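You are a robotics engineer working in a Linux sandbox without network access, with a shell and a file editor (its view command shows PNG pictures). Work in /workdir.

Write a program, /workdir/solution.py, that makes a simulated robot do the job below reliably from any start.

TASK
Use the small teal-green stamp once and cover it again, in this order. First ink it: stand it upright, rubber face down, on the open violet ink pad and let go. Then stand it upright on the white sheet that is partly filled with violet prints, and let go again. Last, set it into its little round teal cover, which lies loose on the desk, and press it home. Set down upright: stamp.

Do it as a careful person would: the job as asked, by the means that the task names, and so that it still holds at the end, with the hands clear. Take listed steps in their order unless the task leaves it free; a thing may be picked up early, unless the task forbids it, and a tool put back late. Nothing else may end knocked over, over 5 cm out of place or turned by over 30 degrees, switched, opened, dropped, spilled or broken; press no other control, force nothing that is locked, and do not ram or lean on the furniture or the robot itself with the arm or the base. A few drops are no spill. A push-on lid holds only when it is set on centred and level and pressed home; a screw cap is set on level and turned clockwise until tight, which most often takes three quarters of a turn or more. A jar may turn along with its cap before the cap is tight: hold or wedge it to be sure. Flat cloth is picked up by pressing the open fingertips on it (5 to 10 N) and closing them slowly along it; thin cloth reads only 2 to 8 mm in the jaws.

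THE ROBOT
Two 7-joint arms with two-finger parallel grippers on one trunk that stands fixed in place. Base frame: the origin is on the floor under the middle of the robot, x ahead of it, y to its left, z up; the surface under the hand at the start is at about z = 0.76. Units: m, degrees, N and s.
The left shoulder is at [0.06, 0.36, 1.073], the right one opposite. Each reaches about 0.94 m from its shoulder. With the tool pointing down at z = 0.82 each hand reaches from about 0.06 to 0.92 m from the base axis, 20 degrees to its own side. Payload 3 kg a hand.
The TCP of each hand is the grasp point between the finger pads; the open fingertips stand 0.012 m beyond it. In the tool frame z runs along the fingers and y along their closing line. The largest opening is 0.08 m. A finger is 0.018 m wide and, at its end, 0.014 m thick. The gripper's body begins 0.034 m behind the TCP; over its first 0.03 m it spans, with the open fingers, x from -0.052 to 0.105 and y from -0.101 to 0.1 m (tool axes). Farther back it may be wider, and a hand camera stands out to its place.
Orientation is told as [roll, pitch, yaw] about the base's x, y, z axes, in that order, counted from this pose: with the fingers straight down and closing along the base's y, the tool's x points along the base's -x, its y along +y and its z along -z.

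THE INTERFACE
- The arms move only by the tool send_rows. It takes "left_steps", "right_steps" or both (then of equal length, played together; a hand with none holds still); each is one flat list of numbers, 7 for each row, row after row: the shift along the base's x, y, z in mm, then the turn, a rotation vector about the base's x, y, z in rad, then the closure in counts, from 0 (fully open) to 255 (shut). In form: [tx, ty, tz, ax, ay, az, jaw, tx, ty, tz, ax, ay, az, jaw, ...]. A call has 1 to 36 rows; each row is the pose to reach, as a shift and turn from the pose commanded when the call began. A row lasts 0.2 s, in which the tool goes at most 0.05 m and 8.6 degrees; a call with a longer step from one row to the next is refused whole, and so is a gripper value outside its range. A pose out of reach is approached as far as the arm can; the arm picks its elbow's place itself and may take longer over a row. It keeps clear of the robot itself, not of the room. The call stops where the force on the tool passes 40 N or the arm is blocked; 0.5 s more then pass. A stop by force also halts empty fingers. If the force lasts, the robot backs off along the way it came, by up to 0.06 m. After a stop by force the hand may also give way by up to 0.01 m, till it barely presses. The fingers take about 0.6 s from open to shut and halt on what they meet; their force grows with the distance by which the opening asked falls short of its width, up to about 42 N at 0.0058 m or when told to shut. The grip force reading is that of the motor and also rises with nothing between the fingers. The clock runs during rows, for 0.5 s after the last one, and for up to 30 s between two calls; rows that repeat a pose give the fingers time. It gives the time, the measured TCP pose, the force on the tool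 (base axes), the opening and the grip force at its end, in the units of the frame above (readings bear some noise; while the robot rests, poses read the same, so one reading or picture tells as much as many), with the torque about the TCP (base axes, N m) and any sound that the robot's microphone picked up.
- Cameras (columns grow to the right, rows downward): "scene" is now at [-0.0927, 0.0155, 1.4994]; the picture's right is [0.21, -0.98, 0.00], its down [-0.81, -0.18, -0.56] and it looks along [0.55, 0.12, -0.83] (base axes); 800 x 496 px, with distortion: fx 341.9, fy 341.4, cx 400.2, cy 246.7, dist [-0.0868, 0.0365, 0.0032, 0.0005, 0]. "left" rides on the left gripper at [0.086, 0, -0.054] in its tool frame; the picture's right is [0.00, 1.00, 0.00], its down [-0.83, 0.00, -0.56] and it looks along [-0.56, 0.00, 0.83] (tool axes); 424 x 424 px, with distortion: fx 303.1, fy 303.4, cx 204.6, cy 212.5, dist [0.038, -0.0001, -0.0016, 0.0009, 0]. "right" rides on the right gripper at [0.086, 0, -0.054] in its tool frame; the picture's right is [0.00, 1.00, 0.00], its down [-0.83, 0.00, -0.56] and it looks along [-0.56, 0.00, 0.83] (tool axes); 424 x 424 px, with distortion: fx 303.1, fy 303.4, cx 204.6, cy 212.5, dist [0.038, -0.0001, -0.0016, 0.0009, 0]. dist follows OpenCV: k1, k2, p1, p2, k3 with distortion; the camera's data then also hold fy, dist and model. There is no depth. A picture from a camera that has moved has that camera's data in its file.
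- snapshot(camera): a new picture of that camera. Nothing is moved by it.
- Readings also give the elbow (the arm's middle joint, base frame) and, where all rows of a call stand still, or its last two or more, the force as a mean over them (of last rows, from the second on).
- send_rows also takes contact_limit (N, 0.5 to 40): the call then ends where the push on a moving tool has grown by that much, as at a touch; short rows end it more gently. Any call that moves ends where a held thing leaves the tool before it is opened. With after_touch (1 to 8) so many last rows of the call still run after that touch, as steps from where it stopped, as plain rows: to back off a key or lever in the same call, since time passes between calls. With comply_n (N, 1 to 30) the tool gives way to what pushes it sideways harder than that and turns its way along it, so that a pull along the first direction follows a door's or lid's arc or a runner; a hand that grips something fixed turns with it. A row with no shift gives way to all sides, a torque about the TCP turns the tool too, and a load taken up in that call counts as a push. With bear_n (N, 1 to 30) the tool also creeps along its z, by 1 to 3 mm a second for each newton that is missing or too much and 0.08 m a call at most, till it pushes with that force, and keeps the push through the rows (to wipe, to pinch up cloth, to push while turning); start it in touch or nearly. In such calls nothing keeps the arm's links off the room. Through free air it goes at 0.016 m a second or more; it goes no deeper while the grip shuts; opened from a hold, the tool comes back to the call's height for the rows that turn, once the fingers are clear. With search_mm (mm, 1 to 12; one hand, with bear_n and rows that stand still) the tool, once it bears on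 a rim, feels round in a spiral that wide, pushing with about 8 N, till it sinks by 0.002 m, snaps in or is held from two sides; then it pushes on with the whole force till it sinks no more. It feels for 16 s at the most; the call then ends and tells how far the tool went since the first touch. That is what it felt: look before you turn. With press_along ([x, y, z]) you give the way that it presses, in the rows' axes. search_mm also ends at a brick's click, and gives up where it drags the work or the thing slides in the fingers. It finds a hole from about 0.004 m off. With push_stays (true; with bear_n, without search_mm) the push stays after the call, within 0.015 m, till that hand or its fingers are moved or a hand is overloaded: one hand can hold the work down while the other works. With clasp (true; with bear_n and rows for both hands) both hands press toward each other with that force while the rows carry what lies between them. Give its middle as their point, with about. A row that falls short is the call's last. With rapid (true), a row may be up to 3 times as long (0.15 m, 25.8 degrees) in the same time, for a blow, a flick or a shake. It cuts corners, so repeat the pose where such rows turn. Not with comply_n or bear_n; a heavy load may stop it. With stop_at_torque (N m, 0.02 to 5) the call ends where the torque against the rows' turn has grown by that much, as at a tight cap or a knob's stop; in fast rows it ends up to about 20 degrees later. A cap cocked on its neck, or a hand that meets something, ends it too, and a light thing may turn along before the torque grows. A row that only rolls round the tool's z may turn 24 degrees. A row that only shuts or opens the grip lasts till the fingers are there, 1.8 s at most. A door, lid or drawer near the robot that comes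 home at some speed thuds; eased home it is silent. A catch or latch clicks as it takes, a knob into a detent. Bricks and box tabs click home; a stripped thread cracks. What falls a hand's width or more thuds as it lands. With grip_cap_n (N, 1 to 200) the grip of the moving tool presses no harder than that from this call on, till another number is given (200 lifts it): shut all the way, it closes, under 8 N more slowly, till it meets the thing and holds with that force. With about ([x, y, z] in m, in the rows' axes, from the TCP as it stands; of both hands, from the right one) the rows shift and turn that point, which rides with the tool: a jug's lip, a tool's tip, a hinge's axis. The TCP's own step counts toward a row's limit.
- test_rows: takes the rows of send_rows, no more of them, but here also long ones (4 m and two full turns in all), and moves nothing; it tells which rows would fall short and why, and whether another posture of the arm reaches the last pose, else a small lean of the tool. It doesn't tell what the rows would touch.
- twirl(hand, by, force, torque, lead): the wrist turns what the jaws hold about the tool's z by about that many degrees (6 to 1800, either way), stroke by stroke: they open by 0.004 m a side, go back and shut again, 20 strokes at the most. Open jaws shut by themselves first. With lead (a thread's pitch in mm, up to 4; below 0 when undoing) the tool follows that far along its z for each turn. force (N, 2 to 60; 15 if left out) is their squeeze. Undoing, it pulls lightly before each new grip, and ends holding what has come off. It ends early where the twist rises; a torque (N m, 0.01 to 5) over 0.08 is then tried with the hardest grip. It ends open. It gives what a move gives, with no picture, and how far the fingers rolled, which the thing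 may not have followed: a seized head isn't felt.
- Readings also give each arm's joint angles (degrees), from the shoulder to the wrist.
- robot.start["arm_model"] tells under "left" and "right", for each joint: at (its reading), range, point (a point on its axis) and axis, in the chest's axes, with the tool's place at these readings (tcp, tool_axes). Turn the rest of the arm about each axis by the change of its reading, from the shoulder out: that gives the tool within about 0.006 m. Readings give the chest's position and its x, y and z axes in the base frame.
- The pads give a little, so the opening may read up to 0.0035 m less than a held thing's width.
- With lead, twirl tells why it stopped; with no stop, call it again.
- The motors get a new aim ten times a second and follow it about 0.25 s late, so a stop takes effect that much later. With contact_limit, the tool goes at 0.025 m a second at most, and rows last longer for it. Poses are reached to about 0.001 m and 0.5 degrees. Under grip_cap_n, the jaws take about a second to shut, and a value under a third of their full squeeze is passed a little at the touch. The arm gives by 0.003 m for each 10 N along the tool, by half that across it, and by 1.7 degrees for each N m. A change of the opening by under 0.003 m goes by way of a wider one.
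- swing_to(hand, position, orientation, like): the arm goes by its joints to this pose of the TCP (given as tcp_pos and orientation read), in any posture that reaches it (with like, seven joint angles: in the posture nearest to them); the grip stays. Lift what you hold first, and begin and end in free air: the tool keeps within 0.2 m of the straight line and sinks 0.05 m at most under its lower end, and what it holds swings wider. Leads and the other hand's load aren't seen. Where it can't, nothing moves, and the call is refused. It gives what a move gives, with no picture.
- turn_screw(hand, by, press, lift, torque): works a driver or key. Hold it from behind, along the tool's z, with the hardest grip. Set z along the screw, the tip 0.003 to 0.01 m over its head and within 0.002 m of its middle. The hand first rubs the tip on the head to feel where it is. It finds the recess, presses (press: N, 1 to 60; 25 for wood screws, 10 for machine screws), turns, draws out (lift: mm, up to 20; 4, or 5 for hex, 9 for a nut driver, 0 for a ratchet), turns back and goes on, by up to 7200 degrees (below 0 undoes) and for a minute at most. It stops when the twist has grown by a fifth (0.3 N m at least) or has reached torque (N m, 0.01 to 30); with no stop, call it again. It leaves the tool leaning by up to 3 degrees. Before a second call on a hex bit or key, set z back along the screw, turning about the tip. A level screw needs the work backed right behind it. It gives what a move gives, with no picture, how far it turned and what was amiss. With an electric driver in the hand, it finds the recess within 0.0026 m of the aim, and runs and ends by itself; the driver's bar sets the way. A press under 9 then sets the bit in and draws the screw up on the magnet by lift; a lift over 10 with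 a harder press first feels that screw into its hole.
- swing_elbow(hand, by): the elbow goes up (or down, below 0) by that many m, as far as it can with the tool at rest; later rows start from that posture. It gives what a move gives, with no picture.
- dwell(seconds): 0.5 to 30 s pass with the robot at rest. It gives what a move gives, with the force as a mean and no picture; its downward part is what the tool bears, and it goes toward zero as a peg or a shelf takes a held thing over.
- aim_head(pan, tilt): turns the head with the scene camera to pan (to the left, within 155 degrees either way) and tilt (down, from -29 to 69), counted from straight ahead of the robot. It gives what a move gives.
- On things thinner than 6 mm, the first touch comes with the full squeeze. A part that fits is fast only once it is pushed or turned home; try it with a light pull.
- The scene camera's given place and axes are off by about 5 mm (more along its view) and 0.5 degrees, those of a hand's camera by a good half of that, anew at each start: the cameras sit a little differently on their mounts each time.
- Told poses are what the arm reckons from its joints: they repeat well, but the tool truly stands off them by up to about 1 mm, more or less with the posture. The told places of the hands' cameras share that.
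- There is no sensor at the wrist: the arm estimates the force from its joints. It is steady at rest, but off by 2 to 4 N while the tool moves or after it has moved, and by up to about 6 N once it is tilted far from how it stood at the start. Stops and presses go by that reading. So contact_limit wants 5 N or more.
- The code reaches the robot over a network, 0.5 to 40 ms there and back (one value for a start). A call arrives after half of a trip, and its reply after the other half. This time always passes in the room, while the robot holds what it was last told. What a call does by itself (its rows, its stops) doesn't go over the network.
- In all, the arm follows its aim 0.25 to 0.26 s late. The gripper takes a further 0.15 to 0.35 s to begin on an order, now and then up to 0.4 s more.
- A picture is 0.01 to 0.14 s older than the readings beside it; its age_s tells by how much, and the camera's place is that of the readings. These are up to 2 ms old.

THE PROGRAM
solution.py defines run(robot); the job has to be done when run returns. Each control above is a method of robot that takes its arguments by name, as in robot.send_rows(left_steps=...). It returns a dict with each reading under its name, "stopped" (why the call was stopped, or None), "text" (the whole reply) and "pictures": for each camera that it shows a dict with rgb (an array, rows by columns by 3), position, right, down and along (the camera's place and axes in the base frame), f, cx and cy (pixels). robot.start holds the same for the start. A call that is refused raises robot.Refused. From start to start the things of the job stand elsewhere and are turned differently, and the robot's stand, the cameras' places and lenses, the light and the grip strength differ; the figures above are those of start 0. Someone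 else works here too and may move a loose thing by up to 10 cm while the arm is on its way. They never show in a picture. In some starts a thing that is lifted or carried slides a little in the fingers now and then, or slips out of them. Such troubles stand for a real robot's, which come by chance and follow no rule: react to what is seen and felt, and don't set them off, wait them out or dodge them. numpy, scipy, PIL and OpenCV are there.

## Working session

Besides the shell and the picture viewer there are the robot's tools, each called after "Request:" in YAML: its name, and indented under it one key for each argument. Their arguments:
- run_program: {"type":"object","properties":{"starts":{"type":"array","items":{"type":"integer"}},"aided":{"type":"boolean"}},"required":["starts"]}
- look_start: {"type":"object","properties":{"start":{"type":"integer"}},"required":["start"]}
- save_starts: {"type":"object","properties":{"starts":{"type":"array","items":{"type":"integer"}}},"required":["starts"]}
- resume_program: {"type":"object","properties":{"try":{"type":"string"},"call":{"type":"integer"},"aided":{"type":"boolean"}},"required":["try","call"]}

Start 0 reads:
time: 0.0
left_tcp_pos: [0.4236, 0.237, 1.0708]
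left_orientation: [0.0, 0.0, 0.0]
left_ft_force: [0.0, 0.0, 0.0]
left_torque: [0.0, 0.0, 0.0]
left_opening: 0.0799
left_gripper_force: 0.0
left_joint angles: [8.6, -29.4, 9.4, 147.6, 5.2, 61.5, 14.3]
left_elbow: [-0.0252, 0.3591, 1.388]
right_tcp_pos: [0.6225, -0.2324, 1.0293]
right_orientation: [0.0, 0.0, 0.0]
right_ft_force: [0.0, 0.0, 0.0]
right_torque: [0.0, 0.0, 0.0]
right_opening: 0.0799
right_gripper_force: 0.0
right_joint angles: [8.3, 7.3, 4.6, 115.7, -0.7, 57.1, 13.3]
right_elbow: [0.1788, -0.3362, 1.376]
chest position: [-0.0001, 0.0001, 1.0729]
chest axes: [[1.0, -0.0002, 0.0], [0.0002, 1.0, 0.0], [0.0, 0.0, 1.0]]
head pan, tilt: [12.3, 56.1]
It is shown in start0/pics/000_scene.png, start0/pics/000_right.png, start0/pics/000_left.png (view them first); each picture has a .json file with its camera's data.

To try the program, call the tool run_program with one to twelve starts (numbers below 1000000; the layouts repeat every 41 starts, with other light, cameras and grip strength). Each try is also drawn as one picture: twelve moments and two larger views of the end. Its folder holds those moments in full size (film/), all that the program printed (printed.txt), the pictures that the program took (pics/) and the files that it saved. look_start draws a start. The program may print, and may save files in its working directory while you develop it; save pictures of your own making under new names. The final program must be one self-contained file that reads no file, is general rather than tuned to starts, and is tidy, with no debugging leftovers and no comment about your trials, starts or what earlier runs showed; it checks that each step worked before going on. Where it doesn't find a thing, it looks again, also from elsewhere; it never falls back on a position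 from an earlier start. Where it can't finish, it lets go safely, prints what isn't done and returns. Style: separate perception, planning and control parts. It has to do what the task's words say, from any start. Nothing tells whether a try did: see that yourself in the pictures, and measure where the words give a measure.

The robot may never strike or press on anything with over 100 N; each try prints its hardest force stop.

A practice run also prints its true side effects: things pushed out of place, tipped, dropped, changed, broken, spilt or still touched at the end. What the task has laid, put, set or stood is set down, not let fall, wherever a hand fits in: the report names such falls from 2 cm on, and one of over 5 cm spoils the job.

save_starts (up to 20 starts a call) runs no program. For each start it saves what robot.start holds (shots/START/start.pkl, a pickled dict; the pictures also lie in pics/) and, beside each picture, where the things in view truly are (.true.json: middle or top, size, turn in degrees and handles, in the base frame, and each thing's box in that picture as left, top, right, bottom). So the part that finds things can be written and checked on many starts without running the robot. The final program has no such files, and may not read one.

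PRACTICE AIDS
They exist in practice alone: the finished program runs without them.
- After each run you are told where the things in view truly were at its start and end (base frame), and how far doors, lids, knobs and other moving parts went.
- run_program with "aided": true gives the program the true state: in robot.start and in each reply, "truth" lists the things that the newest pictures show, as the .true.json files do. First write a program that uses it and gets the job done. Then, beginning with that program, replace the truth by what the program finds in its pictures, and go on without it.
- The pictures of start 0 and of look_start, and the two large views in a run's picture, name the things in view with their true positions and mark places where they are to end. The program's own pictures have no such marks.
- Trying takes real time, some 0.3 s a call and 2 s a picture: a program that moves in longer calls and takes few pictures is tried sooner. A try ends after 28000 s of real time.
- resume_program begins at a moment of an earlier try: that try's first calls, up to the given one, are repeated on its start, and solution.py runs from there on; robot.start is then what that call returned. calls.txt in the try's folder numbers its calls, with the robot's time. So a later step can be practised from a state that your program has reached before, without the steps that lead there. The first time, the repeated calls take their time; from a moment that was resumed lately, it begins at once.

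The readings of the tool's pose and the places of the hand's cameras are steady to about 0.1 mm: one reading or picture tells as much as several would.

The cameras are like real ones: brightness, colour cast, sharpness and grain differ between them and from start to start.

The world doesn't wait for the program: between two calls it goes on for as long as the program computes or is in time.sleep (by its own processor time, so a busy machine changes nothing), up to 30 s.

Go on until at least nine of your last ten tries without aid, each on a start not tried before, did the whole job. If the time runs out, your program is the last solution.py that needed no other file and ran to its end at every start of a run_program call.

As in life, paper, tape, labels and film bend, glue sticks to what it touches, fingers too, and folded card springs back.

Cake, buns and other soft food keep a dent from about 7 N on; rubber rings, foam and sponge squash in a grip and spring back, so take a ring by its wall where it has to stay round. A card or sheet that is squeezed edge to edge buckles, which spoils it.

```bash
cd /workdir; ls -laR . | head -50; cat start0/pics/*.json; nproc; free -g; python3 -c "import cv2, scipy, numpy; print(cv2.__version__, scipy.__version__, numpy.__version__)"
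```

```text
.:
total 16
drwxr-xr-x  4 agent agent 4096 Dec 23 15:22 .
drwxr-xr-x 22 root  root  4096 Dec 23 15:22 ..
drwxr-xr-x  2 agent agent 4096 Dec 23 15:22 pics
drwxr-xr-x  3 agent agent 4096 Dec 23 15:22 start0

./pics:
total 8
drwxr-xr-x 2 agent agent 4096 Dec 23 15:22 .
drwxr-xr-x 4 agent agent 4096 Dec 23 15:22 ..

./start0:
total 12
drwxr-xr-x 3 agent agent 4096 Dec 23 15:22 .
drwxr-xr-x 4 agent agent 4096 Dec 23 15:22 ..
drwxr-xr-x 2 agent agent 4096 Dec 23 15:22 pics

./start0/pics:
total 1140
drwxr-xr-x 2 agent agent   4096 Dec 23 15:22 .
drwxr-xr-x 3 agent agent   4096 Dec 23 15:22 ..
-rw-r--r-- 1 agent agent    275 Jan  1  1970 000_left.json
-rw-r--r-- 1 agent agent 226727 Jan  1  1970 000_left.png
-rw-r--r-- 1 agent agent    276 Jan  1  1970 000_right.json
-rw-r--r-- 1 agent agent 284956 Jan  1  1970 000_right.png
-rw-r--r-- 1 agent agent    277 Jan  1  1970 000_scene.json
-rw-r--r-- 1 agent agent 627973 Jan  1  1970 000_scene.png
{"position": [0.3373, 0.2359, 1.1254], "right": [0.0007, 1.0, -0.0002], "down": [0.8255, -0.0004, 0.5644], "along": [0.5644, -0.0006, -0.8255], "f": 303.1, "cx": 204.6, "cy": 212.5, "fy": 303.4, "dist": [0.038, -0.0001, -0.0016, 0.0009, 0], "model": "radial", "age_s": 0.038}{"position": [0.5365, -0.2323, 1.0842], "right": [0.0007, 1.0, -0.0002], "down": [0.8261, -0.0005, 0.5635], "along": [0.5635, -0.0005, -0.8261], "f": 303.1, "cx": 204.6, "cy": 212.5, "fy": 303.4, "dist": [0.038, -0.0001, -0.0016, 0.0009, 0], "model": "radial", "age_s": 0.028}{"position": [-0.0927, 0.0155, 1.4994], "right": [0.2125, -0.9772, 0.0], "down": [-0.8106, -0.1763, -0.5584], "along": [0.5457, 0.1187, -0.8295], "f": 341.9, "cx": 400.2, "cy": 246.7, "fy": 341.4, "dist": [-0.0868, 0.0365, 0.0032, 0.0005, 0], "model": "radial", "age_s": 0.032}2
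               total        used        free      shared  buff/cache   available
Mem:               3           0           3           0           0           3
Swap:              0           0           0
4.12.0 1.16.1 2.3.5
```

View /workdir/start0/pics/000_scene.png

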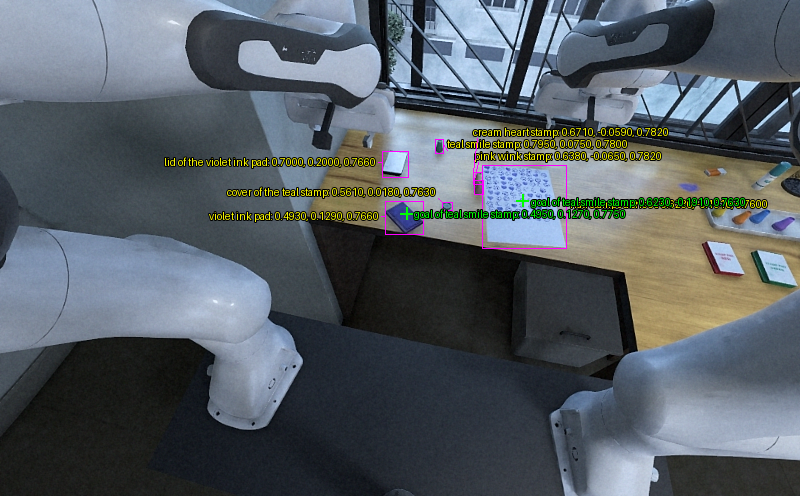

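View /workdir/start0/pics/000_right.png

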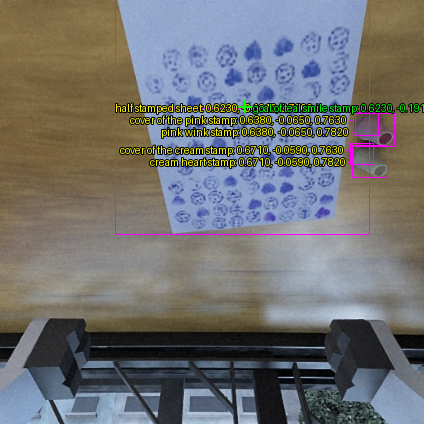

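View /workdir/start0/pics/000_left.png

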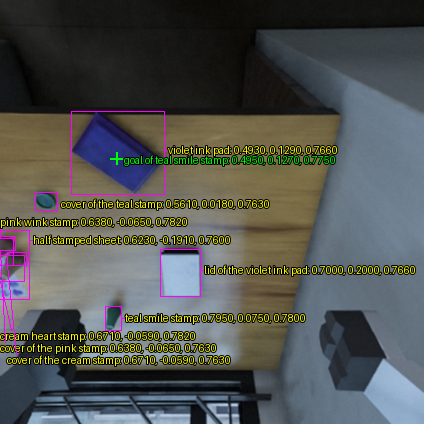

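Request:
save_starts:
  starts: [0,1,2,3,4,5,6,7,8,9,10,11,12,13,14,15,16,17,18,19]

```text
shots/0: start.pkl, pics/000_scene.true.json, pics/000_right.true.json, pics/000_left.true.json
shots/1: start.pkl, pics/000_scene.true.json, pics/000_right.true.json, pics/000_left.true.json
shots/2: start.pkl, pics/000_scene.true.json, pics/000_right.true.json, pics/000_left.true.json
shots/3: start.pkl, pics/000_scene.true.json, pics/000_right.true.json, pics/000_left.true.json
shots/4: start.pkl, pics/000_scene.true.json, pics/000_right.true.json, pics/000_left.true.json
shots/5: start.pkl, pics/000_scene.true.json, pics/000_right.true.json, pics/000_left.true.json
shots/6: start.pkl, pics/000_scene.true.json, pics/000_right.true.json, pics/000_left.true.json
shots/7: start.pkl, pics/000_scene.true.json, pics/000_right.true.json, pics/000_left.true.json
shots/8: start.pkl, pics/000_scene.true.json, pics/000_right.true.json, pics/000_left.true.json
shots/9: start.pkl, pics/000_scene.true.json, pics/000_right.true.json, pics/000_left.true.json
shots/10: start.pkl, pics/000_scene.true.json, pics/000_right.true.json, pics/000_left.true.json
shots/11: start.pkl, pics/000_scene.true.json, pics/000_right.true.json, pics/000_left.true.json
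shots/12: start.pkl, pics/000_scene.true.json, pics/000_right.true.json, pics/000_left.true.json
shots/13: start.pkl, pics/000_scene.true.json, pics/000_right.true.json, pics/000_left.true.json
shots/14: start.pkl, pics/000_scene.true.json, pics/000_right.true.json, pics/000_left.true.json
shots/15: start.pkl, pics/000_scene.true.json, pics/000_right.true.json, pics/000_left.true.json
shots/16: start.pkl, pics/000_scene.true.json, pics/000_right.true.json, pics/000_left.true.json
shots/17: start.pkl, pics/000_scene.true.json, pics/000_right.true.json, pics/000_left.true.json
shots/18: start.pkl, pics/000_scene.true.json, pics/000_right.true.json, pics/000_left.true.json
shots/19: start.pkl, pics/000_scene.true.json, pics/000_right.true.json, pics/000_left.true.json
```

```bash
cd /workdir; ls -R shots/0; for c in scene left right; do cat shots/0/pics/000_$c.true.json; echo; done; python3 -c "
import pickle
d=pickle.load(open('shots/0/start.pkl','rb'))
for k,v in d.items():
    if k=='pictures':
        for c,p in v.items(): print(c,{a:(b if a!='rgb' else b.shape) for a,b in p.items()})
    else: print(repr(k),v)
"
```

```text
shots/0:
pics
start.pkl

shots/0/pics:
000_left.json
000_left.png
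000_left.true.json
000_right.json
000_right.png
000_right.true.json
000_scene.json
000_scene.png
000_scene.true.json
{"time_s": 0.0, "things": [{"name": "teal smile stamp", "centre": [0.795, 0.075, 0.78], "size": [0.026, 0.025, 0.04], "yaw": -137.0, "tilt": 0, "foot_top_z": [0.76, 0.8], "box": [435, 139, 443, 153]}, {"name": "violet ink pad", "centre": [0.493, 0.129, 0.766], "size": [0.064, 0.095, 0.012], "yaw": -41.0, "tilt": 0, "foot_top_z": [0.76, 0.772], "box": [385, 201, 423, 234]}, {"name": "half stamped sheet", "centre": [0.623, -0.191, 0.76], "corners": [[0.784, -0.277, 0.76], [0.758, -0.069, 0.761], [0.463, -0.105, 0.76], [0.489, -0.314, 0.76]], "top_z": 0.761, "own_corners": [[0.463, -0.105, 0.76], [0.489, -0.314, 0.76], [0.784, -0.277, 0.76], [0.758, -0.069, 0.761]], "lies_open": 1.0, "box": [482, 165, 566, 248]}, {"name": "cover of the teal stamp", "centre": [0.561, 0.018, 0.763], "size": [0.026, 0.026, 0.006], "yaw": 39.0, "tilt": 0, "foot_top_z": [0.76, 0.766], "box": [442, 202, 452, 210]}, {"name": "pink wink stamp", "centre": [0.638, -0.065, 0.782], "size": [0.026, 0.025, 0.04], "yaw": -50.0, "tilt": 0, "foot_top_z": [0.762, 0.802], "box": [474, 180, 483, 194]}, {"name": "cream heart stamp", "centre": [0.671, -0.059, 0.782], "size": [0.026, 0.025, 0.04], "yaw": -100.0, "tilt": 0, "foot_top_z": [0.762, 0.802], "box": [473, 172, 482, 184]}, {"name": "cover of the pink stamp", "centre": [0.638, -0.065, 0.763], "size": [0.026, 0.026, 0.006], "yaw": -50.0, "tilt": 0, "foot_top_z": [0.76, 0.766]}, {"name": "cover of the cream stamp", "centre": [0.671, -0.059, 0.763], "size": [0.026, 0.026, 0.006], "yaw": -100.0, "tilt": 0, "foot_top_z": [0.76, 0.766]}, {"name": "lid of the violet ink pad", "centre": [0.7, 0.2, 0.766], "size": [0.06, 0.099, 0.012], "yaw": -90.0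, "tilt": 0, "foot_top_z": [0.76, 0.772], "box": [382, 151, 408, 177]}]}
{"time_s": 0.0, "things": [{"name": "teal smile stamp", "centre": [0.795, 0.075, 0.78], "size": [0.026, 0.025, 0.04], "yaw": -137.0, "tilt": 0, "foot_top_z": [0.76, 0.8], "box": [105, 306, 121, 330]}, {"name": "violet ink pad", "centre": [0.493, 0.129, 0.766], "size": [0.064, 0.095, 0.012], "yaw": -41.0, "tilt": 0, "foot_top_z": [0.76, 0.772], "box": [71, 111, 164, 194]}, {"name": "half stamped sheet", "centre": [0.623, -0.191, 0.76], "corners": [[0.784, -0.277, 0.76], [0.758, -0.069, 0.761], [0.463, -0.105, 0.76], [0.489, -0.314, 0.76]], "top_z": 0.761, "own_corners": [[0.463, -0.105, 0.76], [0.489, -0.314, 0.76], [0.784, -0.277, 0.76], [0.758, -0.069, 0.761]], "lies_open": 1.0, "box": [-16, 230, 29, 299]}, {"name": "cover of the teal stamp", "centre": [0.561, 0.018, 0.763], "size": [0.026, 0.026, 0.006], "yaw": 39.0, "tilt": 0, "foot_top_z": [0.76, 0.766], "box": [35, 192, 57, 210]}, {"name": "pink wink stamp", "centre": [0.638, -0.065, 0.782], "size": [0.026, 0.025, 0.04], "yaw": -50.0, "tilt": 0, "foot_top_z": [0.762, 0.802], "box": [-16, 238, 13, 265]}, {"name": "cream heart stamp", "centre": [0.671, -0.059, 0.782], "size": [0.026, 0.025, 0.04], "yaw": -100.0, "tilt": 0, "foot_top_z": [0.762, 0.802], "box": [-2, 255, 24, 281]}, {"name": "cover of the pink stamp", "centre": [0.638, -0.065, 0.763], "size": [0.026, 0.026, 0.006], "yaw": -50.0, "tilt": 0, "foot_top_z": [0.76, 0.766], "box": [-5, 236, 15, 250]}, {"name": "cover of the cream stamp", "centre": [0.671, -0.059, 0.763], "size": [0.026, 0.026, 0.006], "yaw": -100.0, "tilt": 0, "foot_top_z": [0.76, 0.766], "box": [7, 252, 26, 265]}, {"name": "lid of the violet ink pad", "centre": [0.7, 0.2, 0.766], "size": [0.06, 0.099, 0.012], "yaw": -90.0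, "tilt": 0, "foot_top_z": [0.76, 0.772], "box": [160, 249, 200, 296]}]}
{"time_s": 0.0, "things": [{"name": "teal smile stamp", "centre": [0.795, 0.075, 0.78], "size": [0.026, 0.025, 0.04], "yaw": -137.0, "tilt": 0, "foot_top_z": [0.76, 0.8]}, {"name": "violet ink pad", "centre": [0.493, 0.129, 0.766], "size": [0.064, 0.095, 0.012], "yaw": -41.0, "tilt": 0, "foot_top_z": [0.76, 0.772]}, {"name": "half stamped sheet", "centre": [0.623, -0.191, 0.76], "corners": [[0.784, -0.277, 0.76], [0.758, -0.069, 0.761], [0.463, -0.105, 0.76], [0.489, -0.314, 0.76]], "top_z": 0.761, "own_corners": [[0.463, -0.105, 0.76], [0.489, -0.314, 0.76], [0.784, -0.277, 0.76], [0.758, -0.069, 0.761]], "lies_open": 1.0, "box": [115, -12, 369, 234]}, {"name": "cover of the teal stamp", "centre": [0.561, 0.018, 0.763], "size": [0.026, 0.026, 0.006], "yaw": 39.0, "tilt": 0, "foot_top_z": [0.76, 0.766]}, {"name": "pink wink stamp", "centre": [0.638, -0.065, 0.782], "size": [0.026, 0.025, 0.04], "yaw": -50.0, "tilt": 0, "foot_top_z": [0.762, 0.802], "box": [355, 113, 394, 146]}, {"name": "cream heart stamp", "centre": [0.671, -0.059, 0.782], "size": [0.026, 0.025, 0.04], "yaw": -100.0, "tilt": 0, "foot_top_z": [0.762, 0.802], "box": [352, 145, 387, 177]}, {"name": "cover of the pink stamp", "centre": [0.638, -0.065, 0.763], "size": [0.026, 0.026, 0.006], "yaw": -50.0, "tilt": 0, "foot_top_z": [0.76, 0.766], "box": [353, 112, 378, 135]}, {"name": "cover of the cream stamp", "centre": [0.671, -0.059, 0.763], "size": [0.026, 0.026, 0.006], "yaw": -100.0, "tilt": 0, "foot_top_z": [0.76, 0.766], "box": [350, 143, 373, 164]}, {"name": "lid of the violet ink pad", "centre": [0.7, 0.2, 0.766], "size": [0.06, 0.099, 0.012], "yaw": -90.0, "tilt": 0, "foot_top_z": [0.76, 0.772]}]}
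'stopped' None
'text' time: 0.0
left_tcp_pos: [0.4236, 0.237, 1.0708]
left_orientation: [0.0, 0.0, 0.0]
left_ft_force: [0.0, 0.0, 0.0]
left_torque: [0.0, 0.0, 0.0]
left_opening: 0.0799
left_gripper_force: 0.0
left_joint angles: [8.6, -29.4, 9.4, 147.6, 5.2, 61.5, 14.3]
left_elbow: [-0.0252, 0.3591, 1.388]
right_tcp_pos: [0.6225, -0.2324, 1.0293]
right_orientation: [0.0, 0.0, 0.0]
right_ft_force: [0.0, 0.0, 0.0]
right_torque: [0.0, 0.0, 0.0]
right_opening: 0.0799
right_gripper_force: 0.0
right_joint angles: [8.3, 7.3, 4.6, 115.7, -0.7, 57.1, 13.3]
right_elbow: [0.1788, -0.3362, 1.376]
chest position: [-0.0001, 0.0001, 1.0729]
chest axes: [[1.0, -0.0002, 0.0], [0.0002, 1.0, 0.0], [0.0, 0.0, 1.0]]
head pan, tilt: [12.3, 56.1]
'time' 0.0
'left_tcp_pos' [0.4236, 0.237, 1.0708]
'left_orientation' [0.0, 0.0, 0.0]
'left_ft_force' [0.0, 0.0, 0.0]
'left_torque' [0.0, 0.0, 0.0]
'left_opening' 0.0799
'left_gripper_force' 0.0
'left_joint angles' [8.6, -29.4, 9.4, 147.6, 5.2, 61.5, 14.3]
'left_elbow' [-0.0252, 0.3591, 1.388]
'right_tcp_pos' [0.6225, -0.2324, 1.0293]
'right_orientation' [0.0, 0.0, 0.0]
'right_ft_force' [0.0, 0.0, 0.0]
'right_torque' [0.0, 0.0, 0.0]
'right_opening' 0.0799
'right_gripper_force' 0.0
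'right_joint angles' [8.3, 7.3, 4.6, 115.7, -0.7, 57.1, 13.3]
'right_elbow' [0.1788, -0.3362, 1.376]
'chest position' [-0.0001, 0.0001, 1.0729]
'chest axes' [[1.0, -0.0002, 0.0], [0.0002, 1.0, 0.0], [0.0, 0.0, 1.0]]
'head pan, tilt' [12.3, 56.1]
scene {'position': array([-0.0927,  0.0155,  1.4994]), 'right': array([ 0.2125, -0.9772,  0.    ]), 'down': array([-0.8106, -0.1763, -0.5584]), 'along': array([ 0.5457,  0.1187, -0.8295]), 'f': 341.9, 'cx': 400.2, 'cy': 246.7, 'fy': 341.4, 'dist': array([-0.0868,  0.0365,  0.0032,  0.0005,  0.    ]), 'model': 'radial', 'age_s': 0.032, 'rgb': (496, 800, 3)}
right {'position': array([ 0.5365, -0.2323,  1.0842]), 'right': array([ 7.e-04,  1.e+00, -2.e-04]), 'down': array([ 8.261e-01, -5.000e-04,  5.635e-01]), 'along': array([ 5.635e-01, -5.000e-04, -8.261e-01]), 'f': 303.1, 'cx': 204.6, 'cy': 212.5, 'fy': 303.4, 'dist': array([ 0.038 , -0.0001, -0.0016,  0.0009,  0.    ]), 'model': 'radial', 'age_s': 0.028, 'rgb': (424, 424, 3)}
left {'position': array([0.3373, 0.2359, 1.1254]), 'right': array([ 7.e-04,  1.e+00, -2.e-04]), 'down': array([ 8.255e-01, -4.000e-04,  5.644e-01]), 'along': array([ 5.644e-01, -6.000e-04, -8.255e-01]), 'f': 303.1, 'cx': 204.6, 'cy': 212.5, 'fy': 303.4, 'dist': array([ 0.038 , -0.0001, -0.0016,  0.0009,  0.    ]), 'model': 'radial', 'age_s': 0.038, 'rgb': (424, 424, 3)}
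'arm_model' {'left': {'at': [8.65, -29.39, 9.36, 147.58, 5.2, 61.54, 14.32], 'range': [[-164.0, 164.0], [-99.0, 99.0], [-164.0, 164.0], [6.0, 174.0], [-164.0, 164.0], [-33.0, 179.0], [-209.0, 119.0]], 'point': [[0.06, 0.36, 0.0], [0.06, 0.36, 0.0], [-0.0933, 0.3833, 0.2753], [-0.0252, 0.3594, 0.3153], [0.338, 0.2588, 0.2048], [0.338, 0.2588, 0.2048], [0.4234, 0.237, 0.0978]], 'axis': [[0.0, 0.0, -1.0], [0.1504, 0.9886, 0.0], [0.4852, -0.0738, -0.8713], [0.2884, 0.9542, 0.0798], [-0.8521, 0.2178, 0.4759], [0.2476, 0.9689, 0.0001], [-0.0007, 0.0001, 1.0]], 'slides': [False, False, False, False, False, False, False], 'tcp': [0.4234, 0.237, -0.0022], 'tool_axes': [[-1.0, 0.0003, -0.0007], [0.0003, 1.0, -0.0001], [0.0007, -0.0001, -1.0]]}, 'right': {'at': [8.33, 7.29, 4.62, 115.66, -0.7, 57.1, 13.3], 'range': [[-164.0, 164.0], [-99.0, 99.0], [-164.0, 164.0], [6.0, 174.0], [-164.0, 164.0], [-33.0, 179.0], [-209.0, 119.0]], 'point': [[0.06, -0.36, 0.0], [0.06, -0.36, 0.0], [0.0997, -0.3542, 0.3134], [0.1794, -0.3358, 0.303], [0.537, -0.2523, 0.1635], [0.537, -0.2523, 0.1635], [0.6226, -0.2321, 0.0565]], 'axis': [[0.0, 0.0, 1.0], [-0.1449, 0.9894, 0.0], [0.1256, 0.0184, 0.9919], [-0.2235, 0.9747, 0.0102], [0.8169, 0.193, -0.5435], [-0.2299, 0.9732, 0.0], [-0.0004, -0.0001, -1.0]], 'slides': [False, False, False, False, False, False, False], 'tcp': [0.6226, -0.2321, -0.0435], 'tool_axes': [[-1.0, 0.0002, 0.0004], [0.0002, 1.0, -0.0001], [-0.0004, -0.0001, -1.0]]}}
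```

Request:
save_starts:
  starts: [20,21,22,23,24,25,26,27,28,29,30,31,32,33,34,35,36,37,38,39]

```text
shots/20: start.pkl, pics/000_scene.true.json, pics/000_right.true.json, pics/000_left.true.json
shots/21: start.pkl, pics/000_scene.true.json, pics/000_right.true.json, pics/000_left.true.json
shots/22: start.pkl, pics/000_scene.true.json, pics/000_right.true.json, pics/000_left.true.json
shots/23: start.pkl, pics/000_scene.true.json, pics/000_right.true.json, pics/000_left.true.json
shots/24: start.pkl, pics/000_scene.true.json, pics/000_right.true.json, pics/000_left.true.json
shots/25: start.pkl, pics/000_scene.true.json, pics/000_right.true.json, pics/000_left.true.json
shots/26: start.pkl, pics/000_scene.true.json, pics/000_right.true.json, pics/000_left.true.json
shots/27: start.pkl, pics/000_scene.true.json, pics/000_right.true.json, pics/000_left.true.json
shots/28: start.pkl, pics/000_scene.true.json, pics/000_right.true.json, pics/000_left.true.json
shots/29: start.pkl, pics/000_scene.true.json, pics/000_right.true.json, pics/000_left.true.json
shots/30: start.pkl, pics/000_scene.true.json, pics/000_right.true.json, pics/000_left.true.json
shots/31: start.pkl, pics/000_scene.true.json, pics/000_right.true.json, pics/000_left.true.json
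shots/32: start.pkl, pics/000_scene.true.json, pics/000_right.true.json, pics/000_left.true.json
shots/33: start.pkl, pics/000_scene.true.json, pics/000_right.true.json, pics/000_left.true.json
shots/34: start.pkl, pics/000_scene.true.json, pics/000_right.true.json, pics/000_left.true.json
shots/35: start.pkl, pics/000_scene.true.json, pics/000_right.true.json, pics/000_left.true.json
shots/36: start.pkl, pics/000_scene.true.json, pics/000_right.true.json, pics/000_left.true.json
shots/37: start.pkl, pics/000_scene.true.json, pics/000_right.true.json, pics/000_left.true.json
shots/38: start.pkl, pics/000_scene.true.json, pics/000_right.true.json, pics/000_left.true.json
shots/39: start.pkl, pics/000_scene.true.json, pics/000_right.true.json, pics/000_left.true.json
```

Request:
save_starts:
  starts: [40,41,42,43,44,45,46,47,48,49,50,51,52,53,54,55,56,57,58,59]

```text
shots/40: start.pkl, pics/000_scene.true.json, pics/000_right.true.json, pics/000_left.true.json
shots/41: start.pkl, pics/000_scene.true.json, pics/000_right.true.json, pics/000_left.true.json
shots/42: start.pkl, pics/000_scene.true.json, pics/000_right.true.json, pics/000_left.true.json
shots/43: start.pkl, pics/000_scene.true.json, pics/000_right.true.json, pics/000_left.true.json
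shots/44: start.pkl, pics/000_scene.true.json, pics/000_right.true.json, pics/000_left.true.json
shots/45: start.pkl, pics/000_scene.true.json, pics/000_right.true.json, pics/000_left.true.json
shots/46: start.pkl, pics/000_scene.true.json, pics/000_right.true.json, pics/000_left.true.json
shots/47: start.pkl, pics/000_scene.true.json, pics/000_right.true.json, pics/000_left.true.json
shots/48: start.pkl, pics/000_scene.true.json, pics/000_right.true.json, pics/000_left.true.json
shots/49: start.pkl, pics/000_scene.true.json, pics/000_right.true.json, pics/000_left.true.json
shots/50: start.pkl, pics/000_scene.true.json, pics/000_right.true.json, pics/000_left.true.json
shots/51: start.pkl, pics/000_scene.true.json, pics/000_right.true.json, pics/000_left.true.json
shots/52: start.pkl, pics/000_scene.true.json, pics/000_right.true.json, pics/000_left.true.json
shots/53: start.pkl, pics/000_scene.true.json, pics/000_right.true.json, pics/000_left.true.json
shots/54: start.pkl, pics/000_scene.true.json, pics/000_right.true.json, pics/000_left.true.json
shots/55: start.pkl, pics/000_scene.true.json, pics/000_right.true.json, pics/000_left.true.json
shots/56: start.pkl, pics/000_scene.true.json, pics/000_right.true.json, pics/000_left.true.json
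shots/57: start.pkl, pics/000_scene.true.json, pics/000_right.true.json, pics/000_left.true.json
shots/58: start.pkl, pics/000_scene.true.json, pics/000_right.true.json, pics/000_left.true.json
shots/59: start.pkl, pics/000_scene.true.json, pics/000_right.true.json, pics/000_left.true.json
```

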